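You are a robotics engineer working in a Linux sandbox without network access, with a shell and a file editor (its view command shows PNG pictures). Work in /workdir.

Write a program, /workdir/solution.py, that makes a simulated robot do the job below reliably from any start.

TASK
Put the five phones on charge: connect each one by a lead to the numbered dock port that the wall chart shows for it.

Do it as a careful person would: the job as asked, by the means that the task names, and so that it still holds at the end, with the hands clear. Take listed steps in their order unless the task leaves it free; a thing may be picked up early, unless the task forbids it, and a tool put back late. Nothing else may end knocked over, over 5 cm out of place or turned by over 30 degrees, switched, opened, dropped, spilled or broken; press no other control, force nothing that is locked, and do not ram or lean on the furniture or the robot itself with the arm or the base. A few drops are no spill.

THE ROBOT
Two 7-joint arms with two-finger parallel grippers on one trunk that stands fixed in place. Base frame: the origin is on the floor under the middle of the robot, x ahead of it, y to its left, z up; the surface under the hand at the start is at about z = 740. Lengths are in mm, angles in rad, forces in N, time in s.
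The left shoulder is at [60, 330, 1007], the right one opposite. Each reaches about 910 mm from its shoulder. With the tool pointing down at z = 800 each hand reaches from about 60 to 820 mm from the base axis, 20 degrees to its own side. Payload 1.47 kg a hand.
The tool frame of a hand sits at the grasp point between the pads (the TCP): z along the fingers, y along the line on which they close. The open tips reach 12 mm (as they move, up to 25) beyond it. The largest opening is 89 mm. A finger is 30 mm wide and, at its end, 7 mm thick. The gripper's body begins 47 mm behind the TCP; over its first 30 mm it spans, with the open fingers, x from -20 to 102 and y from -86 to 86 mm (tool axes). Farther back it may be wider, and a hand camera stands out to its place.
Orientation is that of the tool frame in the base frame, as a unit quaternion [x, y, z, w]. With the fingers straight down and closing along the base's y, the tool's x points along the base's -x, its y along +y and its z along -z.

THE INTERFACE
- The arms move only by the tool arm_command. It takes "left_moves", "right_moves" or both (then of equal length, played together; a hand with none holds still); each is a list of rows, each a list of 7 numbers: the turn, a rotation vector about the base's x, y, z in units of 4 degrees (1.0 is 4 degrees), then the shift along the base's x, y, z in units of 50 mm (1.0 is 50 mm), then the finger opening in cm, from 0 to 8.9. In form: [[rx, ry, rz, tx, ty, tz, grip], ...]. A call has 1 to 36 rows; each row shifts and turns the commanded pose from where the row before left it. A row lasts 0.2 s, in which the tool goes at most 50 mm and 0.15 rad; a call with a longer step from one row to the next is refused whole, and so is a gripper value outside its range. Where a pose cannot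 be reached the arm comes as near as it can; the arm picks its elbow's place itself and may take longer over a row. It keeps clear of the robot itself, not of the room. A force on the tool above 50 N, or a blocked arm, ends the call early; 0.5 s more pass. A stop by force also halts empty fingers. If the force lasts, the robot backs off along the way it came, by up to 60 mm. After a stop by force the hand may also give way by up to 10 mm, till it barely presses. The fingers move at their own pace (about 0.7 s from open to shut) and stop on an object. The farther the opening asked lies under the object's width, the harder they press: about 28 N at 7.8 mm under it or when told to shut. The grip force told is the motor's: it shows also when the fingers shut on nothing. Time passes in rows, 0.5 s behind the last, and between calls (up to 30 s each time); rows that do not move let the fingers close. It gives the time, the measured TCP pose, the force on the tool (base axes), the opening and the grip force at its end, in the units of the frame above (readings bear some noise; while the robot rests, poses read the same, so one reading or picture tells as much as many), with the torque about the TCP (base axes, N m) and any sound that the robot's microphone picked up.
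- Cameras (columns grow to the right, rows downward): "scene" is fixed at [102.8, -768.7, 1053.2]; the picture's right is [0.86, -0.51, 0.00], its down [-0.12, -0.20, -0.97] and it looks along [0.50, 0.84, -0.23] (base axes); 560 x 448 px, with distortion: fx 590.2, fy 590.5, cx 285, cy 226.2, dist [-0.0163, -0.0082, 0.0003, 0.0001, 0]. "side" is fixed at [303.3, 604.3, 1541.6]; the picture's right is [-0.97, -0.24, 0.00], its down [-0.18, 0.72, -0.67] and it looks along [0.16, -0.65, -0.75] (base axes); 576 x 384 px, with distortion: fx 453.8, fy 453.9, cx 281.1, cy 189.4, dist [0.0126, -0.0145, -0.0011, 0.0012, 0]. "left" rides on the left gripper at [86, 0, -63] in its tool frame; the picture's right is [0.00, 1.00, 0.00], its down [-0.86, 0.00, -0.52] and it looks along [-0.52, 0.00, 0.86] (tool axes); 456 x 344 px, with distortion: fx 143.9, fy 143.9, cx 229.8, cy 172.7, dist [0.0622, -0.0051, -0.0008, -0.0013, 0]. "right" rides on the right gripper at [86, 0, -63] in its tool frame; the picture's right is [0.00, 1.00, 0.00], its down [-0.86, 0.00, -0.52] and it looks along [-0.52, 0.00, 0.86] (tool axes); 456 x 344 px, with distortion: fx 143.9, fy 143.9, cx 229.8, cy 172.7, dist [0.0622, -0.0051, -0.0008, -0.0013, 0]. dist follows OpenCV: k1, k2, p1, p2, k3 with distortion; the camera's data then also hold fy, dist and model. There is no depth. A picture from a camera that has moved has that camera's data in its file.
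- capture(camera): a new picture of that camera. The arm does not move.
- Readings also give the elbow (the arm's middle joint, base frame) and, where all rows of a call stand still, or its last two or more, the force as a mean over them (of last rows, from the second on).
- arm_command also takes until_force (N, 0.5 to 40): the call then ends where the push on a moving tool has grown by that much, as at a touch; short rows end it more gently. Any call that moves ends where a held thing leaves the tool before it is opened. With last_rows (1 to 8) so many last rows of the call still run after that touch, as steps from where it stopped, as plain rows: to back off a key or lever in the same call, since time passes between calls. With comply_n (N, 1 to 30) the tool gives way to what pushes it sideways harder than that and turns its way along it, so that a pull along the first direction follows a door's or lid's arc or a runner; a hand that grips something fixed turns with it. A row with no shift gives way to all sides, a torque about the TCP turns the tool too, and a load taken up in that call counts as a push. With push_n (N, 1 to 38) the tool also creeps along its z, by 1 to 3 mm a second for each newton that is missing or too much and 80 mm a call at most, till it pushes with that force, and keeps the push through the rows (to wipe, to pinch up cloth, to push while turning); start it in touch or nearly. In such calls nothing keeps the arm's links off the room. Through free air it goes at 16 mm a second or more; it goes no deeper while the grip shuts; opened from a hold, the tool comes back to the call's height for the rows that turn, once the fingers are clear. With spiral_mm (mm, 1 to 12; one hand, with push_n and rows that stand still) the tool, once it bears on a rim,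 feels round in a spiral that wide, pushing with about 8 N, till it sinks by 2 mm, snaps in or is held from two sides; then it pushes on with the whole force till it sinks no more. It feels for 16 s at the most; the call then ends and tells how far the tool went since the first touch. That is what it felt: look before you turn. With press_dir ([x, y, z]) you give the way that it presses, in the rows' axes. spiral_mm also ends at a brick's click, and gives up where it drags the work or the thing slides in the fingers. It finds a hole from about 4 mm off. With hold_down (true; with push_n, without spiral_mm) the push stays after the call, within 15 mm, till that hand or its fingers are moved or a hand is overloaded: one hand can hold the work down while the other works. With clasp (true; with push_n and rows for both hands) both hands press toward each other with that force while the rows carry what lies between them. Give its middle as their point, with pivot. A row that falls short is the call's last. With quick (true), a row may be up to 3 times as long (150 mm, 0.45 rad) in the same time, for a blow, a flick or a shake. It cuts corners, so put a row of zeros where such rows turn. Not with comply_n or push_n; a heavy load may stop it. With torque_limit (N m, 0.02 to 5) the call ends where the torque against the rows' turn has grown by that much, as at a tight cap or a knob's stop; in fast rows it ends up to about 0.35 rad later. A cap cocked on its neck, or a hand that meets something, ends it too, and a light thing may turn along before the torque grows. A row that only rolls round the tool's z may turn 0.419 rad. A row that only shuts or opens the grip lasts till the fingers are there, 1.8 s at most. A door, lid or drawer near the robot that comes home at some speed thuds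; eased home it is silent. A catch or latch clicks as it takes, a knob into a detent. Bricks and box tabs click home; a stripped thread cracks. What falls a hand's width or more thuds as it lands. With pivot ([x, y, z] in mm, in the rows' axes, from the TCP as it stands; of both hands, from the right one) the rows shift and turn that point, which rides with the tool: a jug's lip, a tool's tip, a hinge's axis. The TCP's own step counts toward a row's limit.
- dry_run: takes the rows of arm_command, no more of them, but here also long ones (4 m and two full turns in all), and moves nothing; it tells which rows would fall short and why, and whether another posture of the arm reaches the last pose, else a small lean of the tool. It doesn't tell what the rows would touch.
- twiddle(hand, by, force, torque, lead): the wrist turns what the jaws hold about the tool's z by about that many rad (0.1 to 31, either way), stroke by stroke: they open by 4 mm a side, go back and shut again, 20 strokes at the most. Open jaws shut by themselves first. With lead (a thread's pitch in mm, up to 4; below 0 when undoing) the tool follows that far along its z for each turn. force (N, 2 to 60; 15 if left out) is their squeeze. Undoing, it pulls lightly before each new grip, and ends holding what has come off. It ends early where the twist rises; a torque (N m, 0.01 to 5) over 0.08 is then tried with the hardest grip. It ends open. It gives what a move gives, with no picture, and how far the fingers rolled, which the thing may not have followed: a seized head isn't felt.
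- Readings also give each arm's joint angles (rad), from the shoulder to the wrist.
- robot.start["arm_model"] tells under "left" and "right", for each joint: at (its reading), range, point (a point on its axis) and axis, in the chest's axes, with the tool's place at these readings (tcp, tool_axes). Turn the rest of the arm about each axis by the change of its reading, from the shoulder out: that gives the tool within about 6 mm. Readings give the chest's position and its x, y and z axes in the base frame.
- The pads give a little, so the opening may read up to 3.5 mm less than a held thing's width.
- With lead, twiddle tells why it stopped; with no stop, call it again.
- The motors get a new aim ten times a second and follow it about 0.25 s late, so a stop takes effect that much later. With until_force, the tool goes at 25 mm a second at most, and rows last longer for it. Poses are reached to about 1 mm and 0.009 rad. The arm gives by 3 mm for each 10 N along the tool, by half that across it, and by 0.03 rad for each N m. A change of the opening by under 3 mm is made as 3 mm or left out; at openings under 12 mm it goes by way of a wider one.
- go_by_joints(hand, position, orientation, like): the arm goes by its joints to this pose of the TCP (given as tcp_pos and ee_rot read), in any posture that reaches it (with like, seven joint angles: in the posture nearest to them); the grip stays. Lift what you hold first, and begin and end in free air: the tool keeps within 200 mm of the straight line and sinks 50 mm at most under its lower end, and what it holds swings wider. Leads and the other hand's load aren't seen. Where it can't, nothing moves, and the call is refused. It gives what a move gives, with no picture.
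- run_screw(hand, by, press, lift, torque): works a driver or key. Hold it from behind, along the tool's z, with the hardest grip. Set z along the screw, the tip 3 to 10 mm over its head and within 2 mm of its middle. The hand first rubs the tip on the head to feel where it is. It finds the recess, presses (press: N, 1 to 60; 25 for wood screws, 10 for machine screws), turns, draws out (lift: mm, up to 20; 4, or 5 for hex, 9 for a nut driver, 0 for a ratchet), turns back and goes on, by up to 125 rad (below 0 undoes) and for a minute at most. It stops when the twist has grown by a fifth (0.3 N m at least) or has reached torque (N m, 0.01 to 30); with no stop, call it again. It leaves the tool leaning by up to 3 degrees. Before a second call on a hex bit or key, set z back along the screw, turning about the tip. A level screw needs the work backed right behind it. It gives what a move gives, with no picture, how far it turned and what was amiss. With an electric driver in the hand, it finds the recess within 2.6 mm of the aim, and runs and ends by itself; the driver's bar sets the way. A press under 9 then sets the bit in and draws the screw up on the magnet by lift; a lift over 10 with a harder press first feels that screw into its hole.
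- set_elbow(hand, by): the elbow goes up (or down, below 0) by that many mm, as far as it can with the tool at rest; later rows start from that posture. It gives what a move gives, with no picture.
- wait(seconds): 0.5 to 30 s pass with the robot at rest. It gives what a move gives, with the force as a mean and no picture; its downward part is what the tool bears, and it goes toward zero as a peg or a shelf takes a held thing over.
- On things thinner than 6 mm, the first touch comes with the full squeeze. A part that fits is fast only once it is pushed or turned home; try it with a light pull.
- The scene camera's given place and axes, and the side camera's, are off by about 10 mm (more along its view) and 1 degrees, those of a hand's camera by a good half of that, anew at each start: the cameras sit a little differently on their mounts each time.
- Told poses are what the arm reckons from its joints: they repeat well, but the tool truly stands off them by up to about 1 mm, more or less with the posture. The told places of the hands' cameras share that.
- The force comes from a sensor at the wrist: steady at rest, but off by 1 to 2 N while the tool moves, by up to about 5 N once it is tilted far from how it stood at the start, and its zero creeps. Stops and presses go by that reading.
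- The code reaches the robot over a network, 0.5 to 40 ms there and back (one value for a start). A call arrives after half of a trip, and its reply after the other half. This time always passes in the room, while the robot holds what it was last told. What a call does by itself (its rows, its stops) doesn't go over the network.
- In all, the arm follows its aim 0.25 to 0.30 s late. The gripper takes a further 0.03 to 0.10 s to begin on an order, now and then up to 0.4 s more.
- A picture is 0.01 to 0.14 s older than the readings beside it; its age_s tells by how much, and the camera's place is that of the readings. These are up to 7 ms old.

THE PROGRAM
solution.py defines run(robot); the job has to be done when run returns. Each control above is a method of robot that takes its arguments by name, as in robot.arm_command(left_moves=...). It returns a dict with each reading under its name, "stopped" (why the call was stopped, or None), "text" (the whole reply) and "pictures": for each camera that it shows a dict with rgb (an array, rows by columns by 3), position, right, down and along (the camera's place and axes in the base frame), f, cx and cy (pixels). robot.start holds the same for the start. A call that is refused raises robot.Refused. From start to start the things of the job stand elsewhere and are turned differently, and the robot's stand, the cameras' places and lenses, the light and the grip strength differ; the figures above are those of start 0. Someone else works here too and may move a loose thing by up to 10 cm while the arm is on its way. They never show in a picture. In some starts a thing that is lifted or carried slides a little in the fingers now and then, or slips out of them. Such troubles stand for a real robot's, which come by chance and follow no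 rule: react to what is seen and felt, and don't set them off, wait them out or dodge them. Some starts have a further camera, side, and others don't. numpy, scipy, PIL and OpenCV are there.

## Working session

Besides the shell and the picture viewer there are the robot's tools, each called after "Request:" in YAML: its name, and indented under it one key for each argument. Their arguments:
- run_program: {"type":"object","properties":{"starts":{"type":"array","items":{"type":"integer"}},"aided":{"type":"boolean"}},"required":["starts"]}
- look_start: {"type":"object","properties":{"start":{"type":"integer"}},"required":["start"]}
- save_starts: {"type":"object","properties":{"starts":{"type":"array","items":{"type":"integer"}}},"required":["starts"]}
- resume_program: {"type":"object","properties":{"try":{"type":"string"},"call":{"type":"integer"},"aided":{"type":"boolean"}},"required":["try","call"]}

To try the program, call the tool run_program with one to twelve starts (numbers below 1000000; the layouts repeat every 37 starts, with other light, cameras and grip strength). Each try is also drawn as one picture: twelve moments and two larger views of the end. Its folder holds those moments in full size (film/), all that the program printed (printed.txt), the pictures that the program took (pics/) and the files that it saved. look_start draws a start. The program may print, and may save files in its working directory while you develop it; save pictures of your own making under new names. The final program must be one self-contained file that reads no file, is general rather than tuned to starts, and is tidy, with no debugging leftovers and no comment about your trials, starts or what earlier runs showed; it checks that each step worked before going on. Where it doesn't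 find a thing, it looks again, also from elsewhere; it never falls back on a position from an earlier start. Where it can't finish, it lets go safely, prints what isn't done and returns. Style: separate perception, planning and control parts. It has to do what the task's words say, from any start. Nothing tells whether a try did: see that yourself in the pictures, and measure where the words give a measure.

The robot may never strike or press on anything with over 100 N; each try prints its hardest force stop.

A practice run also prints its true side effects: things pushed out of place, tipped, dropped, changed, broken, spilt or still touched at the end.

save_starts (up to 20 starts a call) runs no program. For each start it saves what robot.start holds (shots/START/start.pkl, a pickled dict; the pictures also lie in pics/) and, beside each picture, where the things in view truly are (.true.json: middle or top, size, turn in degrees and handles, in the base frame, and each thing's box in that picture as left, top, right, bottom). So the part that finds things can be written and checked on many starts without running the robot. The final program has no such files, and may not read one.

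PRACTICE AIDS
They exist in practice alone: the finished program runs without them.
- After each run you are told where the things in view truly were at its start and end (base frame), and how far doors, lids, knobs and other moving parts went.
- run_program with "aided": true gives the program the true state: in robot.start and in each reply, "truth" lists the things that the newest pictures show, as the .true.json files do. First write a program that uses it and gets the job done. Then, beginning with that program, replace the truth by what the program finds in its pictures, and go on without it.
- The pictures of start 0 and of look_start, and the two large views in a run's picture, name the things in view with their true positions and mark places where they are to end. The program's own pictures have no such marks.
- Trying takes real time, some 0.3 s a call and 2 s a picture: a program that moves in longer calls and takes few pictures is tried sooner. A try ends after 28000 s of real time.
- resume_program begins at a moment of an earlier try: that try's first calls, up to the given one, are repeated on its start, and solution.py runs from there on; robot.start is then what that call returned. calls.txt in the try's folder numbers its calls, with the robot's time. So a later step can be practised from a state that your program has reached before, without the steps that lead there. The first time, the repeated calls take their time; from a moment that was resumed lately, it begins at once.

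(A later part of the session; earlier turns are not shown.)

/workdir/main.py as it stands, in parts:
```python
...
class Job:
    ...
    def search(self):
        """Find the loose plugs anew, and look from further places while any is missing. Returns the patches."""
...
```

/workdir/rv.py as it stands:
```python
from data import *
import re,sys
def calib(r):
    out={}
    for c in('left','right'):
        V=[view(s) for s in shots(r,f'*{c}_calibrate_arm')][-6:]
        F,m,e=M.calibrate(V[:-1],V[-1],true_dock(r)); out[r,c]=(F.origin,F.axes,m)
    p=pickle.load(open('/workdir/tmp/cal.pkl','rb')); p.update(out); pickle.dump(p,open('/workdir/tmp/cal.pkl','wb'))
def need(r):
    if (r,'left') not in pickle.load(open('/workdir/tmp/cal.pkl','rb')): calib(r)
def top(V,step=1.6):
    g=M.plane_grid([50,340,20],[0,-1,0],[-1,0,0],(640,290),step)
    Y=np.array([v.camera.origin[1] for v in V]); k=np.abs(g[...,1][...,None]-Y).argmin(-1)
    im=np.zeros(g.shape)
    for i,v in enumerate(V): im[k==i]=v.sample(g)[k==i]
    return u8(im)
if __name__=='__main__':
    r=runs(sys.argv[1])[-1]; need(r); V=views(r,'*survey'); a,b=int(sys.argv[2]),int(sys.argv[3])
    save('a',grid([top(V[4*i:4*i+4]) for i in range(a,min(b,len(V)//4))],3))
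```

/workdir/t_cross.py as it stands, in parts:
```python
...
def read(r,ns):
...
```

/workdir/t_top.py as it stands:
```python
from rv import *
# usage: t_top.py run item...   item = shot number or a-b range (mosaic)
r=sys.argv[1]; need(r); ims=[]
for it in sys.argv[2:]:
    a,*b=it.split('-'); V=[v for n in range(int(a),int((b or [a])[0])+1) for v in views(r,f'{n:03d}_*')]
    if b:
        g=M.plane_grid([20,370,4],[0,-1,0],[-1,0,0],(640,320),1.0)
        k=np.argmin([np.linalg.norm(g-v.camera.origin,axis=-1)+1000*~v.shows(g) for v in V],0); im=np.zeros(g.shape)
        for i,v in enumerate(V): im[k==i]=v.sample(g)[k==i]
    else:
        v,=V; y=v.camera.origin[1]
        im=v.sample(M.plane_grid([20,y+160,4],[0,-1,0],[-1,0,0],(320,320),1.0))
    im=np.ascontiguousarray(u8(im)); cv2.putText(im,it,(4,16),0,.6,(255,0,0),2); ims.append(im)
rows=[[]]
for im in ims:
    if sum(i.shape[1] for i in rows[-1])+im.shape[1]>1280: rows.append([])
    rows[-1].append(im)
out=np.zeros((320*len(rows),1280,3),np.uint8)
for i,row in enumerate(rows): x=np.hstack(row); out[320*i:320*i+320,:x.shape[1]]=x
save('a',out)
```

```bash
cd /workdir && ls runs | tail -30 && cat sm.py && grep -n -i "force" runs/025*131/log.txt | head; python sm.py '025*131' -s | head -80
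```

```text
022_start101
022_start2
023_start0
023_start10
023_start101
023_start2
024_start112
024_start114
024_start115
024_start116
024_start117
024_start118
024_start119
024_start120
024_start122
024_start123
024_start124
024_start125
025_start126
025_start127
025_start128
025_start130
025_start131
025_start133
025_start134
025_start136
025_start139
025_start140
025_start141
025_start153
import sys,glob,re
V='-v' in sys.argv
for d in sorted(glob.glob('/workdir/runs/'+sys.argv[1])):
    print('==',d.split('/')[-1]); recs=['']; 
    for l in open(d+'/log.txt'):
        l=l.rstrip()
        if l.startswith('   #'):
            m=re.match(r'\s+#(\d+) shot (\d+) \w+ (\w+)',l)
            if m and m[3]=='inspect': recs[-1]+=f' #{m[2]}'
            if m and m[3]=='survey' and not re.search(r'S\d+$',recs[-1]): recs[-1]+=f' S{m[2]}'
            if re.search('pop|passed its limit|out of reach|left the tool|thud|block|leant|the force on',l) and not l.startswith('   #2 '): recs[-1]+=' !!'+l.split()[0]+' '+re.sub(r'.* q (\[.*?\]|\S+) ','',l)[:40]
            continue
        if l.startswith(('dock','cal','chart','HELD','JOINT')) and not V: continue
        if l.startswith('STATE') and '-s' not in sys.argv:
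            w=[x for x in l[6:].split(' | ') if '?' in x]
            if w: recs[-1]+=' MISSING '+' '.join(w)
            continue
        l=re.sub(r"(\w\w)\w+ lead's (\w)\w+ plug into (phone . from the left|port .)",lambda m:m[1]+m[2].upper() if l.startswith(('TASK','Not','PRESS')) else '',l)
        l=re.sub(r'\s+',' ',l).replace('[ ','[').replace(' ]',']').replace('. ',' ').replace('.]',']').replace('[740.0, 749.0]','').replace('[740.0, 748.0]','').replace('INSPECT True','I').replace('crowding','c').replace('width','w').replace('None','')
        l=re.sub(r'run \[-?0 -?0\]','',l).replace(' c 0 ',' '); l=re.sub(r'(\S) 0\]( |$)',r'\1]\2',l) if 'RELAY' in l or 'TASK' in l else l
        l=re.sub(r'err \[(\S+) (\S+)\] (\S+)',lambda m:m[0] if max(abs(float(m[1])),abs(float(m[2])))>2.6 or abs(float(m[3]))>4 else '',l)
        l=re.sub(r'(\[| )(-?\d+)\.\d( -?\d+)(\.\d)?\]',r'\1\2\3]',l) if l.startswith(('I ','TASK','RELAY')) else l
        if l.startswith(('TASK','TANGLE','STATE','REAL','Stop','Trace')): recs.append(l.replace('TASK ',''))
        else: recs[-1]+=' '+l
    out=''
    for r in recs:
        r=re.sub(r'\s+',' ',r).strip()
        plain=re.fullmatch(r'(\w\w\w) (\[[^\]]*\] )?#(\d+) I \[[^\]]*\] (-?\d+) [\d.]+ (RELAY to (\[[^\]]*\])|GRIP) rest [01]\.\d w [\d.]+( c \d)?( SEATED \(0, 0\) \[[^\]]*\])?( S\d+)?',r)
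        if plain and '-a' not in sys.argv and (plain[6] or plain[8]): out+=' '+(plain[1].lower()+(plain[6] if not re.match(r'\[-72 ',plain[6]) else '') if plain[6] else plain[1])+'#'+plain[3]+(plain[9] or '')
        else:
            if out: print(out)
            out=''; print(r)
    if out: print(out)
614:   #488 arm l t817 [390.4, 207.3, 773.9] [31.3, -0.2, 0.3] F [-4.17, 1.96, 12.05] w 2.3 q -2.4 stopped in row 1 (left hand): the force on the tool passed its limit at 70 N (the readings are from after the stop); the commanded pose is now the measured one
== 025_start131
S16
TANGLE pu/bl
STATE whS -72,247,28 | whW -99,295,30 | blS -51,123,36<pu | blW -84,166,36<pu | puS -106,-5,-8 | puW -100,48,-8 | piS -86,-99,6 | piW -93,-46,6 | grR -115,-237,-16 | grW -105,-184,-16
 blw[-88 193]#24
STATE whS -72,247,28 | whW -99,295,30 | blS -50,123,36<pu | blW -89,193,0<pu WRONG(array([-79.9, 192 , 4.7]), 35.0) | puS -106,-5,-8 | puW -100,48,-8 | piS -86,-99,6 | piW -93,-46,6 | grR -115,-237,-16 | grW -105,-184,-16
 bls#25
STATE whS -72,247,28 | whW -99,295,30 | blS -72,147,0<pu WRONG(array([-60.9, 150 , 4.7]), 29.0) | blW -81,191,36<pu | puS -106,-5,-8 | puW -100,48,-8 | piS -86,-99,6 | piW -93,-46,6 | grR -115,-237,-16 | grW -105,-184,-16
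 puw#26
STATE whS -72,247,28 | whW -99,295,30 | blS -72,147,0<pu WRONG(array([-60.9, 150 , 4.7]), 32.0) | blW -81,191,36<pu | puS -107,-6,-8 | puW -73,100,0 | piS -86,-99,6 | piW -93,-46,6 | grR -115,-237,-16 | grW -105,-184,-16
 pus#27
STATE whS -72,247,28 | whW -99,295,30 | blS -72,147,0<pu WRONG(array([-60.9, 150 , 4.7]), 32.0) | blW -81,191,36<pu | puS -72,52,0 | puW -74,101,4 | piS -86,-99,6 | piW -93,-46,6 | grR -115,-237,-16 | grW -105,-184,-16
 piw#28
STATE whS -72,247,28 | whW -99,295,30 | blS -72,147,0<pu WRONG(array([-60.9, 150 , 4.7]), 32.0) | blW -81,191,36<pu | puS -72,52,0 | puW -74,101,4 | piS -86,-99,6 | piW -73,0,0 | grR -115,-237,-16 | grW -105,-184,-16
 pis#29
STATE whS -72,247,28 | whW -99,295,30 | blS -72,147,0<pu WRONG(array([-60.9, 150 , 4.7]), 32.0) | blW -81,191,36<pu | puS -72,52,0 | puW -74,101,4 | piS -72,-52,1 | piW -74,-1,4 | grR -115,-237,-16 | grW -105,-184,-16
 grw#30
STATE whS -72,247,28 | whW -99,295,30 | blS -72,147,0<pu WRONG(array([-60.9, 150 , 4.7]), 32.0) | blW -81,191,36<pu | puS -72,52,0 | puW -74,101,4 | piS -72,-52,1 | piW -74,-1,4 | grR -115,-238,-16 | grW -72,-104,0
 grr#31
STATE whS -72,247,28 | whW -99,295,30 | blS -72,147,0<pu WRONG(array([-60.9, 150 , 4.7]), 32.0) | blW -81,191,36<pu | puS -72,52,0 | puW -74,101,4 | piS -72,-52,1 | piW -74,-1,4 | grR -71,-157,0 | grW -72,-104,0
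 whw#32
STATE whS -72,246,28 | whW -72,311,-0 | blS -72,147,0<pu WRONG(array([-60.9, 150 , 4.7]), 32.0) | blW -81,191,36<pu | puS -72,52,0 | puW -74,101,4 | piS -72,-52,1 | piW -74,-1,4 | grR -71,-157,0 | grW -72,-104,0
 blw[-98 194]#33
STATE whS -72,246,28 | whW -72,311,-0 | blS -61,151,30<pu | blW -98,195,0<pu WRONG(array([-92.9, 195 , 4.7]), 28.0) | puS -72,52,0 | puW -74,101,4 | piS -72,-52,1 | piW -74,-1,4 | grR -71,-157,0 | grW -72,-104,0
blW [-98 206] #34 I [-93 193] 28 0.86
STATE whS -72,246,28 | whW -72,311,-0 | blS -62,150,32<pu | blW -94,194,28<pu | puS -72,52,0 | puW -74,101,4 | piS -72,-52,1 | piW -74,-1,4 | grR -71,-157,0 | grW -72,-104,0
blW [-98 205] #35 I [-93 194] 28 0.9 S36
TANGLE pu/bl
STATE whS -72,247,28 | whW -73,312,10 | blS -62,151,32<pu | blW -94,194,28<pu | puS -72,52,0 | puW -74,100,2 | piS -73,-52,0 | piW -73,-0,2 | grR -71,-157,0 | grW -73,-105,0
 grR#44
STATE whS -72,247,28 | whW -73,312,10 | blS -62,151,32<pu | blW -94,194,28<pu | puS -72,52,0 | puW -74,100,2 | piS -73,-52,0 | piW -73,-0,2 | grW -73,-104,2 WRONG(array([-62.3, -98 , 4.7]), 3.0)
 piS#46
STATE whS -72,247,28 | whW -73,312,10 | blS -62,151,32<pu | blW -94,194,28<pu | puS -72,52,0 | puW -74,100,2 | piW -73,-1,4 WRONG(array([-64.1, 6 , 4.7]), 6.0) | grW -73,-104,2 WRONG(array([-62.3, -98 , 4.7]), 3.0)
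piW #48 I [-65 5] 6 0.84 GRIP rest 1.0 w 16.0 SEATED (0, 1.4) [7.2 0.3 0.6]
STATE whS -72,247,28 | whW -73,312,10 | blS -62,151,32<pu | blW -94,194,28<pu | puS -72,52,0 | puW -74,100,2 | grW -73,-104,2 WRONG(array([-59.3, -96 , 4.7]), 8.0)
 grW#50
STATE whS -72,247,28 | whW -73,312,10 | blS -62,151,32<pu | blW -94,194,28<pu | puS -72,52,0 | puW -74,100,2
 puS#52
STATE whS -72,247,28 | whW -73,312,10 | blS -62,151,32<pu | blW -94,194,28<pu | puW -74,100,0 WRONG(array([-67 , 105 , 5.7]), 2.0)
 blS#54
STATE whS -72,247,28 | whW -73,312,10 | blW -94,194,30<pu WRONG(array([-82.8, 208 , 4.7]), 21.0) | puW -74,100,0 WRONG(array([-59 , 108 , 4.7]), 12.0)
 blw[-115 188]#56
STATE whS -72,247,28 | whW -73,312,10 | blW -115,188,-0<pu WRONG(array([-92.8, 212 , 4.7]), 26.0) | puW -74,100,0 WRONG(array([-59 , 108 , 4.7]), 12.0)
 puW#57
STATE whS -72,247,28 | whW -73,312,10 | blW -115,188,-0<pu WRONG(array([-72.8, 230 , 4.7]), 30.0)
blW #59 #60 I [-72 229] 31 0.94 S61
STATE whS -72,247,28 | whW -72,313,10 | blW -74,230,32<pu
blW #65 I [-73 229] 31 0.9 S66
STATE whS -72,247,26 | whW -73,312,10 | blW -75,229,32<pu
blW #70 I [-73 229] 31 0.93 S71
STATE whS -73,247,28 | whW -73,312,10 | blW -75,229,32<pu
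whS #75 I [-71 246] 27 0.93 RELAY to [-82 268] rest 0.9 w 12.4 run [36 -0]
STATE whS -81,267,-0 | whW -72,312,10 | blW -75,229,32<pu WRONG(array([-103.8, 221.1, 4.7]), 32.0)
 whS#76
STATE whW -74,311,12 WRONG(array([-64.7, 317 , 4.7]), 7.0) | blW -75,229,32<pu WRONG(array([-103.8, 221.1, 4.7]), 32.0)
 whW#78
STATE blW -75,229,32<pu WRONG(array([-103.8, 222.1, 4.7]), 32.0)
blW #80 #81 I [-103 220] 31 0.92 !!#488 stopped in row 1 (left hand): the force RELAY to [-125 236] rest 5.9 w 2.3 c 121 run [-18] S82
STATE blW -91,225,38<pu
blW #86 I [-88 225] 36 0.74 RELAY to [-143 240] rest 1.1 w 16.0 c 137
STATE blW -143,240,-0<pu WRONG(array([-132.8, 253.1, 4.7]), 44.0)
blW #87 I [-133 252] 44 0.85 GRIP rest 1.0 w 16.0 SEATED (0, 1.4) [6.1 -0.2 1.4] PRESS whW 16.0
REAL 1760 cpu 60
```

```bash
cd /workdir && sed -n 600,625p runs/025_start131/log.txt; python t_top.py 025_start131 16-19 36-39 56 59 81 86 87
```

```text
   #477 arm l t801 [476.8, 93.7, 781.1] [-0.1, 0.5, 0.2] F [0.9, -0.53, -0.37] w 22.0 q -2.1 
   #478 arm l t804 [474.6, 93.4, 844.2] [-0.1, 0.3, 0.2] F [0.8, -0.3, 0.2] w 22.0 q -2.2 
STATE blW -75,229,32<pu WRONG(array([-103.8,  222.1,    4.7]), 32.0)
TASK black lead's wide plug into port 4 None
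   #479 arm l t806 [460.2, 242.8, 843.2] [31.9, 12.3, 0.0] F [0.8, 0.0, 0.3] w 22.0 q -2.2 
   #480 shot 80 left inspect
   #481 arm l t807 [430.3, 234.2, 843.7] [31.8, 12.1, 0.1] F [0.5, 0.3, 0.1] w 22.0 q -2.2 
   #482 shot 81 left inspect
INSPECT True [-103.9  220.8] 31  0.92 err [0.7 1. ] 1 [740.0, 749.0]
   #483 arm l t809 [373.7, 198.2, 839.6] [31.1, 0.2, 0.1] F [0.7, -0.1, 0.0] w 22.0 q -1.9 
   #484 arm l t813 [373.8, 198.1, 770.8] [31.1, 0.3, 0.1] F [0.6, 0.7, 2.5] w 22.0 q -2.3 
   #485 arm l t814 [374.3, 197.6, 770.2] [31.1, 0.4, -0.1] F [0.6, 0.7, 3.6] w 22.0 q -2.3 TOUCH
   #486 arm l t815 [374.0, 198.3, 770.5] [31.2, 0.4, -0.0] F [0.6, 0.6, 2.7] w 22.0 q -2.3 
   #487 arm l t816 [387.9, 206.9, 771.0] [31.0, 0.0, 0.3] F [-0.1, -0.3, 1.6] w 22.0 q -2.4 
   #488 arm l t817 [390.4, 207.3, 773.9] [31.3, -0.2, 0.3] F [-4.17, 1.96, 12.05] w 2.3 q -2.4 stopped in row 1 (left hand): the force on the tool passed its limit at 70 N (the readings are from after the stop); the commanded pose is now the measured one
RELAY to [-125.  236.    0.]   rest 5.9 width 2.3 crowding 121 run [-18.   0.]
   #489 arm l t819 [368.4, 224.7, 773.5] [-0.2, -0.1, -0.1] F [3.7, 0.5, 1.3] w 2.3 q -2.6 
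   #490 arm l t820 [368.5, 225.2, 771.4] [-0.2, -0.1, -0.1] F [4.0, 0.6, 1.8] w 2.3 q -2.6 
   #491 arm l t822 [369.5, 225.1, 768.3] [-0.2, -0.5, -0.2] F [3.6, 0.8, 2.2] w 2.3 q -2.6 TOUCH
   #492 arm l t823 [367.7, 224.7, 768.5] [-0.2, 0.1, -0.3] F [2.97, 0.81, 2.05] w 12.4 q -2.6 
   #493 arm l t826 [363.6, 225.0, 843.3] [-0.2, 0.2, -0.3] F [0.7, -0.1, -0.2] w 12.4 q -2.4 
   #494 arm l t828 [455.5, 203.3, 872.9] [0.3, 15.6, 0.2] F [0.6, 0.1, -0.1] w 12.4 q -2.6 
   #495 shot 82 left survey
   #496 arm l t830 [454.9, 63.4, 873.1] [0.3, 15.6, 0.2] F [0.5, -0.1, 0.2] w 12.4 q -2.3 
   #497 shot 83 left survey
   #498 arm l t831 [455.7, 64.2, 939.3] [0.3, 15.4, 0.3] F [0.6, 0.3, 0.2] w 12.4 q -2.4 
```

View /workdir/tmp/a.png

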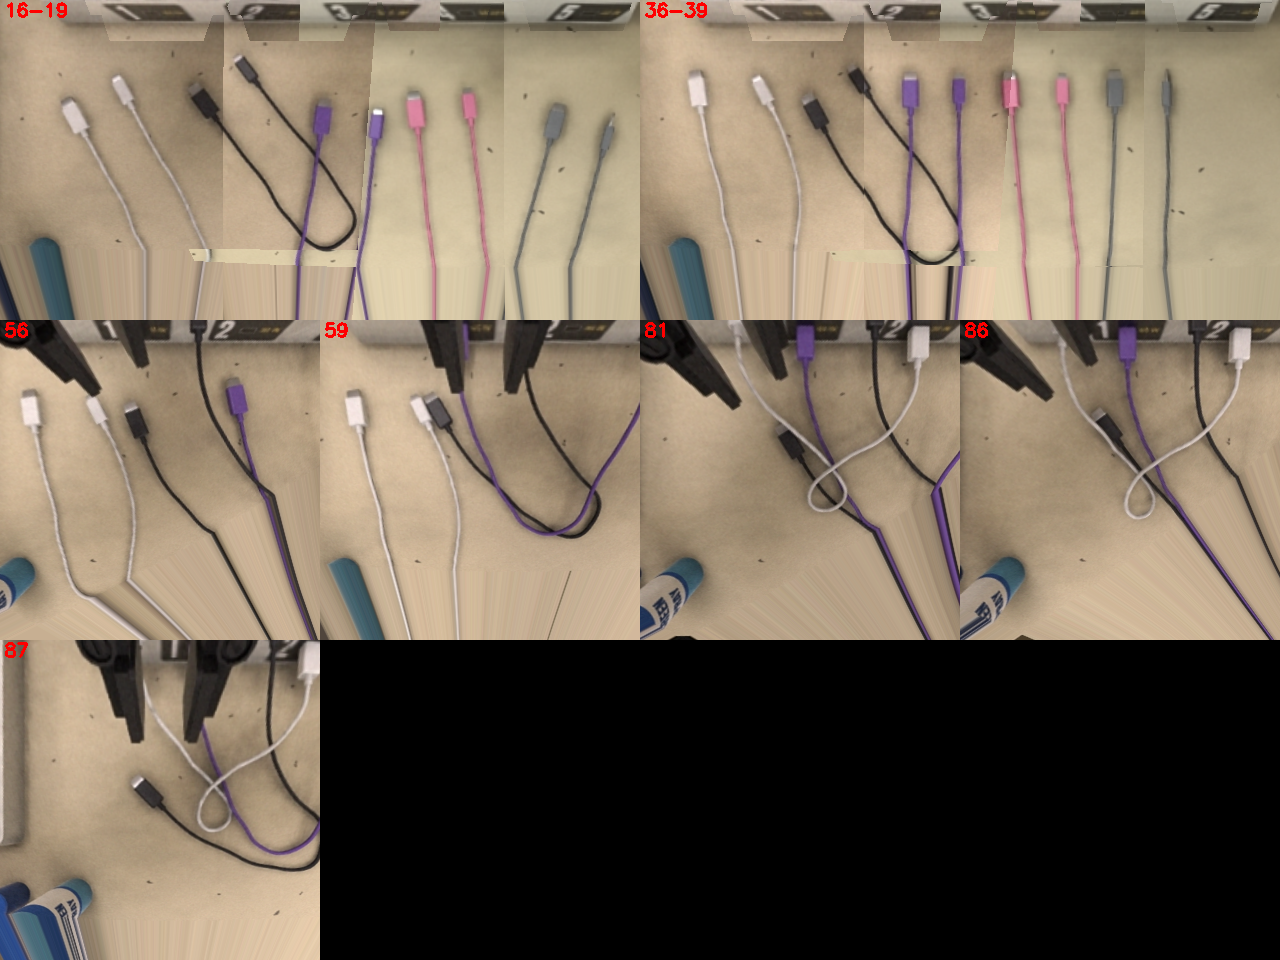

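```bash
cd /workdir && python - <<'E'
import glob,re
for d in sorted(glob.glob('runs/0[12]*')):
    try: L=open(d+'/log.txt').read().split('\n')
    except: continue
    for i,l in enumerate(L):
        m=re.search(r'rest (\S+) width (\S+)',l)
        if m and 2.0<float(m[1])<9 and d>='runs/015':
            t=[x for x in L[:i] if x.startswith('TASK')][-1]
            print(d[5:],t[5:7],re.search(r"'s (\w)",t)[1],l[:5],'CORD'*('CORD' in l),re.sub(r'\s+',' ',l[l.index('rest'):]),'FORCE '+re.search(r'at (\d+) N',L[i-1])[1] if 'passed its limit' in L[i-1] else '')
E
grep -l "passed its limit" runs/0[12]*/log.txt | xargs grep -c "passed its limit"
```

```text
015_start10 wh w RELAY CORD rest 4.5 width 2.7 crowding 143 
015_start2 pi w RELAY  rest 5.3 width 15.8 crowding 11 
015_start21 bl w RELAY  rest 2.1 width 16.7 crowding 49 
015_start21 wh s RELAY CORD rest 3.0 width 3.5 crowding 117 
015_start21 pi w RELAY  rest 3.5 width 15.9 crowding 86 
015_start21 bl w RELAY CORD rest 3.5 width 3.2 crowding 49 
015_start21 bl w RELAY CORD rest 3.4 width 2.4 crowding 52 
015_start21 bl w RELAY CORD rest 3.3 width 2.4 crowding 52 
015_start24 pu w RELAY CORD rest 2.8 width 2.7 crowding 0 
016_start10 bl s RELAY  rest 6.7 width 2.7 crowding 75 run -42.0 
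016_start10 bl w RELAY  rest 6.3 width 0.0 crowding 14 run 24.0 
016_start10 bl w RELAY  rest 5.9 width 0.0 crowding 15 run 0.0 
016_start10 bl s GRIP   rest 2.3 width 12.2 crowding 0 run 0.0 
016_start10 bl s RELAY CORD rest 5.2 width 0.0 crowding 0 run 0.0 
016_start10 bl w GRIP   rest 4.4 width 16.0 crowding 10 run 36.0 
016_start10 bl s RELAY CORD rest 2.5 width 2.4 crowding 0 run 0.0 
016_start21 wh w RELAY  rest 3.7 width 16.5 crowding 0 run 0.0 
017_start34 pu s GRIP   rest 2.3 width 12.0 crowding 0 run 0.0 
021_start10 pi w RELAY  rest 6.0 width 0.0 crowding 91 run [48. -0.] 
022_start2 pu w RELAY  rest 7.2 width 0.0 crowding 1 run [30. 0.] 
023_start0 wh s RELAY  rest 3.0 width 12.4 crowding 113 run [-46.5 0.7] 
024_start117 bl s RELAY  rest 4.4 width 10.8 crowding 112 run [12. 0.] 
024_start123 wh s RELAY  rest 2.1 width 12.4 crowding 0 run [0. 0.] 
025_start131 bl w RELAY  rest 5.9 width 2.3 crowding 121 run [-18. 0.] FORCE 70
025_start139 pu s RELAY  rest 5.4 width 0.0 crowding 13 run [0. 0.] 
025_start139 bl s RELAY  rest 2.1 width 12.4 crowding 0 run [0. 0.] 
025_start140 gr w RELAY  rest 3.1 width 16.1 crowding 10 run [0. 0.] 
025_start141 bl s RELAY  rest 2.1 width 12.5 crowding 0 run [0. 0.] 
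025_start141 pu w RELAY  rest 2.4 width 16.0 crowding 0 run [0. 0.] 
025_start141 pu s RELAY  rest 2.4 width 12.5 crowding 0 run [0. 0.] 
025_start141 pu s GRIP   rest 2.5 width 12.7 crowding 0 run [0. 0.] 
025_start141 bl s GRIP   rest 2.4 width 12.5 crowding 0 run [0. 0.] 
025_start141 pu w GRIP   rest 2.1 width 16.0 crowding 0 run [0. 0.] 
025_start141 bl w GRIP   rest 2.5 width 16.0 crowding 6 run [0. 0.] 
runs/012_start18/log.txt:2
runs/018_start34/log.txt:1
runs/021_start0/log.txt:1
runs/023_start101/log.txt:1
runs/025_start131/log.txt:1
```

```bash
cd /workdir && python sm.py '025*141' -v | cut -c1-330; for s in 153 126 127 128 130 133 134 136 140; do python sm.py "025*t$s" | cut -c1-400; done
```

```text
== 025_start141
dock [506 -13 0] 0.7437219619750977 cal [496.7 -11.1 738] [2 -0 -1.6 -0.3 0.1 -0.2] 0.13508541136978838 cal [497.2 -10.5 739.5] [3.7 -1.3 -4.1 -0.8 0.1 -0.3] 0.19013664498924418 chart [1, 3, 0, 4, 2] [(219, 9.2), (2, 9.1), (25, 9.8), (137, 8.7), (48, 4.2)] S16
TANGLE
 pis#24 grw#25 grr#26 blw[-135 208]#27
blS [-72 156] #28 I [-106 112] -2 0.79 RELAY to [-72 156] rest 2.1 w 12.5
puW [-72 104] #29 I [-53 33] 0 0.74 RELAY to [-72 104] rest 2.4 w 16.0
puS [-72 52] #30 I [-53 -20] 0 0.8 RELAY to [-72 52] rest 2.4 w 12.5
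 piw#31 whw#32 whs#33 S34
TANGLE gr/pi
grR #42 I [-71 -156] 0 0.68 GRIP rest 0.9 w 8.8 HELD pre [-10.2 -0.2 21.7] (0.0, 90, [784.0, 793.0]) SEATED (0, 0) [13.9 0.2 0.1]
piS #44 I [-83 -58] 34 0.89 GRIP rest 0.9 w 12.7 HELD pre [-5.4 -0.1 21.9] (0.0, 90, [784.0, 792.0]) SEATED (0, 0) [6.8 0 0.4]
piW [-125 0] #46 I [-68 3] 10 0.85 RELAY to [-125 0] rest 2.0 w 16.0
grW #47 I [-62 -98] 5 0.84 GRIP rest 0.9 w 16.0 HELD pre [-5.9 -0.3 22.1] (0.0, 90, [755.0, 764.0]) SEATED (0, 0) [7 0 0.2]
piW #49 #50 I [-102 33] 23 0.91 GRIP rest 0.7 w 16.0 run [-51.9 -2.2] HELD pre [-4.8 -0.3 21.7] (0.0, 90, [754.0, 763.0]) SEATED (0, 0) [8.8 -0.3 -0]
puS #52 I [-61 59] 6 0.74 GRIP rest 2.5 w 12.7 S53
puS #57 I [-71 51] 5 0.78 GRIP rest 2.0 w 12.5 HELD pre [-4.4 -0.2 22.1] (0.0, 90, [785.0, 793.0]) SEATED (0, 0) [7.8 0.1 0.1]
blS #59 I [-73 155.9] 7 0.79 GRIP rest 2.4 w 12.5 S60
blS #64 I [-72 155] 5 0.78 GRIP rest 1.8 w 12.7 HELD pre [-4.6 -0.3 21.9] (0.0, 90, [785.0, 793.0]) SEATED (0, 0) [8.9 -0 0.2]
puW #66 I [-67 107] 6 0.81 GRIP rest 2.1 w 16.0 HELD pre [-6.2 0.4 21.5] (0.0, 90, [754.0, 764.0]) SEATED (0, 0) [9.2 0.1 -0.3]
blW #68 #69 I [-102 241] 45 0.86 GRIP rest 2.5 w 16.0 c 6 S70
blW #74 I [-125 223.9] 41 0.81 GRIP rest 1.6 w 16.0 HELD pre [-6.6 0.8 21.3] (1.0, 90, [755.0, 764.0]) SEATED (0, 0) [6.9 -0 1.1]
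whS #76 I [-71 260] -6 0.92 GRIP rest 1.6 w 12.5 HELD pre [-5.3 0.3 21] (0.0, 90, [786.0, 794.0]) SEATED (0, 0) [8.5 -0.4 0.1]
whW #78 I [-69 315] -8 0.92 GRIP rest 1.6 w 16.0 HELD pre [-6.2 0.6 21.5] (0.0, 90, [756.0, 765.0]) SEATED (0, 0) [8.2 0.5 0.7] JOINT white wide 1.2 0.8 0.0 0.82 JOINT black slim -2.2 1.0 0.0 0.56 JOINT purple slim -0.8 0.5 0.0 0.62 JOINT purple wide -0.2 1.2 0.0 0.7 JOINT grey wide 1.2 0.6 2.0 0.77 JOINT white slim -0.8 1.0 0.0
REAL 1530 cpu 53
== 025_start153
S16
TANGLE wh/bl wh&bl=1.0
 blw[-62 186.1]#24
blS [-72 156] #25 I [-121 78] -17 0.9 RELAY to [-72 148] rest 1.0 w 12.9 run [-12 -0]
 piw#26 pis#27 grw#28 grr#29 whw#30 whs#31 puw#32 pus#33 blw[-115 204]#34 piw#35 S36
TANGLE wh/bl wh&bl=1.0
 whs[-55 271.6]#44
blW [-110 249.6] #45 I [-104 210] -12 0.88
 whs[-45 189]#46
blW [-110 192.4] #47 I [-97 211] -2 0.87 RELAY to [-135 184.4] rest 0.8 w 16.0 c 1 run [-32 -0]
 whs#48 blw[-125 208]#49 S50
TANGLE
 grR#58 piS#60 piW#62 grW#64 puS#66 blS#68 puW#70
blW #72 #73 I [-98 234] 38 0.9 RELAY to [-135 212] rest 0.6 w 16.0 run [-12 -0]
blW #74 I [-125 221.9] 40 0.84 GRIP rest 0.7 w 16.0 SEATED (1.4, 0.7) [7.5 -0.1 1.5]
 whS#76
whW #78 I [-68 315] 10 0.96 GRIP rest 0.5 w 16.0 SEATED (0, 0) [7.4 -0.1 0.2] PRESS whS 12.5 PRESS piW 16.0
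REAL 1803 cpu 67
== 025_start126
S16
TANGLE
whW [-72 312] #24 I [-43 265] 5 0.89 RELAY to [-72 312] rest -0.5 w 16.1
whS [-72 260] #25 I [-38 211] 5 0.92 RELAY to [-72 260] rest -0.4 w 12.4
blW [-125 208] #26 I [-116 139] -13 0.89 RELAY to [-125 208] rest -0.8 w 16.1
blS [-72 156] #27 I [-128 86] -13 0.86 RELAY to [-72 156] rest -0.6 w 12.4
puW [-72 104] #28 I [-70 46] 10 0.74 err [2 1] 1 RELAY to [-72 104] rest -1.5 w 16.1
puS [-72 52] #29 I [-59 -5] 6 0.78 RELAY to [-72 52] rest -0.3 w 12.4
 piw#30
piS [-72 -52] #31 I [-51 -122.6] 3 0.83 err [0 3] 1 RELAY to [-72 -52] rest 0.8 w 12.8
 grw#32 grr#33 S34
TANGLE
 grR#42 piS#44 piW#46 grW#48
puS #50 I [-69 51] 6 0.79 GRIP rest -0.5 w 12.4 SEATED (0, 0) [5.9 -0.3 -0.3]
blS #52 I [-72 155] 3 0.83 GRIP rest -0.6 w 12.4 SEATED (0, 0) [6.1 -0.3 0.2]
puW #54 I [-66 106] 6 0.8 GRIP rest -0.6 w 16.1 SEATED (0, 0) [7.4 -0.1 0.2]
blW #56 #57 I [-99 234] 37 0.89 RELAY to [-155 208] rest -1.1 w 16.1 c 1 run [-6]
 blW#58 whS#60 whW#62
REAL 1346 cpu 44
== 025_start127
S16
TANGLE bl/wh wh&bl=-1.0
 puw#24 pus#25 piw#26 pis#27 grw#28 grr#29 blw[-125 208]#30 bls#31 puw#32 S33
TANGLE bl/wh wh&bl=-1.0
blW [-55 192.4] #41 I [-117 211] -20 0.89 [740.0, 750.0] RELAY to [-55 196.4] rest 0.3 w 15.9
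 whs[-115 230.4]#42 blw[-65 263]#43 whs[-135 267.6]#44 blw[-125 208]#45 whs#46
whW [-72 312] #47 I [-106 300] -8 0.92 S48
whW [-72 312] #52 I [-107 300] -8 0.93 S53
whW [-72 312] #57 I [-106 300] -8 0.93 S58
whW [-72 312] #62 I [-107 300] -8 0.93 S63
TANGLE
 grR#75 piS#77 piW#79 grW#81 puS#83 blS#85 puW#87
blW #89 #90 I [-96 232.9] 35 0.87 GRIP rest 0.3 w 15.9 SEATED (0, 0) [6.8 -0.1 0.3]
 whS#92
whW !!#533 left hand out of reach, approached as fa #94 #95 I [-76 321.7] 15 0.92 GRIP rest 0.4 w 15.9 SEATED (0, 0) [7.1 0.3 0.6] PRESS blS 12.5
REAL 1698 cpu 76
== 025_start128
S16
TANGLE
 grw#24 grr#25 pis[-62 -52]#26 piw#27 whs#28 whw#29 pus#30 blw[-125 208]#31 puw#32 bls#33 S34
TANGLE
 grR#42 piS#44 piW#46 grW#48 puS#50 blS#52 puW#54
blW #56 #57 I [-100 229] 31 0.88 RELAY to [-155 208] rest 0.5 w 15.9 run [-12 -0]
 blW#58 whS#60
whW #62 I [-65 317] 6 0.95 GRIP rest 1.0 w 15.9 SEATED (0, 0) [8.1 0.3 0.4] PRESS blS 12.9 PRESS blW 15.9
REAL 1450 cpu 46
== 025_start130
S16
TANGLE
 puw#24 pus#25 piw#26 pis#27 grw#28 grr#29 blw[-115 200]#30 bls#31 puw#32 S33
TANGLE
 grR#41 piS#43 piW#45 grW#47 puS#49 blS#51 puW#53
blW #55 #56 I [-85 226] 28 0.91 GRIP rest 0.7 w 16.0 SEATED (0, 1.4) [6.2 -0.1 0.3]
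 whS#58 whW#60
REAL 1264 cpu 40
== 025_start133
S16
TANGLE pu/bl
 piw#24
piS [-72 -52] #25 I [-75 -123] 7 0.79 RELAY to [-72 -52] rest -0.1 w 12.4
grW [-72 -104] #26 I [-134 -137] 19 0.69 RELAY to [-72 -104] rest -0.3 w 16.0
whW [-72 312] #27 I [-120 279] -19 0.94 RELAY to [-72 312] FLIP rest 0.9 w 16.0
 whs#28 blw[-125 208]#29
grR [-72 -156] #30 I [-113 -187] 15 0.5 RELAY to [-72 -156] rest -0.2 w 9.2
 bls#31 pus[-82 44]#32 puw#33 S34
piW [-72 0] #38 I [-72 -13] 12 0.84 RELAY to [-72 0] rest -0.2 w 16.0 S39
TANGLE pu/bl
grR #47 I [-71 -156] 0 0.51 GRIP rest -0.1 w 8.8 SEATED (0, 0) [13.9 -0.2 -0.1]
 piS#49 piW#51
grW #53 I [-61 -98] 5 0.75 GRIP rest -0.2 w 16.0 SEATED (0, 0) [8.4 0.1 0.7]
 puS#55 blS#57 puW#59
blW #61 #62 I [-94 245] 11 0.92 RELAY to [-135 216] rest 0.9 w 16.0 run [-63 -6.6]
 blW#63 whS#65
whW #67 I [-66 317] 4 0.92 GRIP rest 0.9 w 16.0 SEATED (0, 0) [7.9 0 0.3] PRESS blS 12.4 PRESS piW 16.0
REAL 1477 cpu 50
== 025_start134
S16
TANGLE pi/pu pu&pi=-1.0
 whw#24 whs#25 puw#26 pus#27 piw#28 pis#29 grw#30 grr#31 blw[-125 208]#32 bls#33 S34 puw#38 S39
TANGLE pi/pu pu&pi=-1.0
 piw[-55 -15.6]#47 pus[-115 18.4]#48 piw[-65 51]#49 pus[-125 59.6]#50 piw#51 pus#52 puw#53 S54
TANGLE pu/bl
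 grR#62
piS #64 I [-70 -52] -2 0.81 GRIP rest 0.5 w 12.4 SEATED (0, 1.4) [7.5 0.1 -0.1]
 piW#66 grW#68 puS#70 blS#72 puW#74
blW #76 #77 I [-96 239] 41 0.92 RELAY to [-135 216] rest 0.8 w 16.1 run [-6]
 blW#78 whS#80
whW #82 I [-65 316] 6 0.92 GRIP rest 0.5 w 16.1 SEATED (0, 0) [7.6 0.6 0.3] PRESS blS 12.4
REAL 1872 cpu 66
== 025_start136
S16
TANGLE bl/pu
puS [-98 42] #24 I [-107 10] -29 0.86 RELAY to [-128 42] rest 0.3 w 12.4 run [-46 -0]
 grw#25 grr#26 puw#27 blw[-125 208]#28 bls#29 piw#30 pus#31 pis#32 S33
TANGLE bl/pu
 grR#41 piS#43 piW#45 grW#47 puS#49 blS#51 puW#53
blW #55 #56 I [-80 250.3] 26 0.89 GRIP rest 0.2 w 16.1 SEATED (0, 1.4) [8.7 -0.4 1]
 whS#58 whW#60
REAL 1311 cpu 40
== 025_start140
S16
TANGLE pi/gr
 whw#24 whs#25 grr[-108 -163]#26 puw[-62 87.5]#27 pus#28 piw#29 pis#30
grW [-72 -104] #31 I [-61 -158] -30 0.75 RELAY to [-72 -104] rest 3.1 w 16.1 c 10
 blw[-125 208]#32 bls#33 puw#34 S35 grr#39 S40
TANGLE
 grR#48 piS#50 piW#52 grW#54 puS#56 blS#58 puW#60
blW #62 #63 I [-95 234] 36 0.8 GRIP rest 0.9 w 16.1 SEATED (0, 0) [7.6 0.5 0.1]
 whS#65 whW#67
REAL 1387 cpu 49
```

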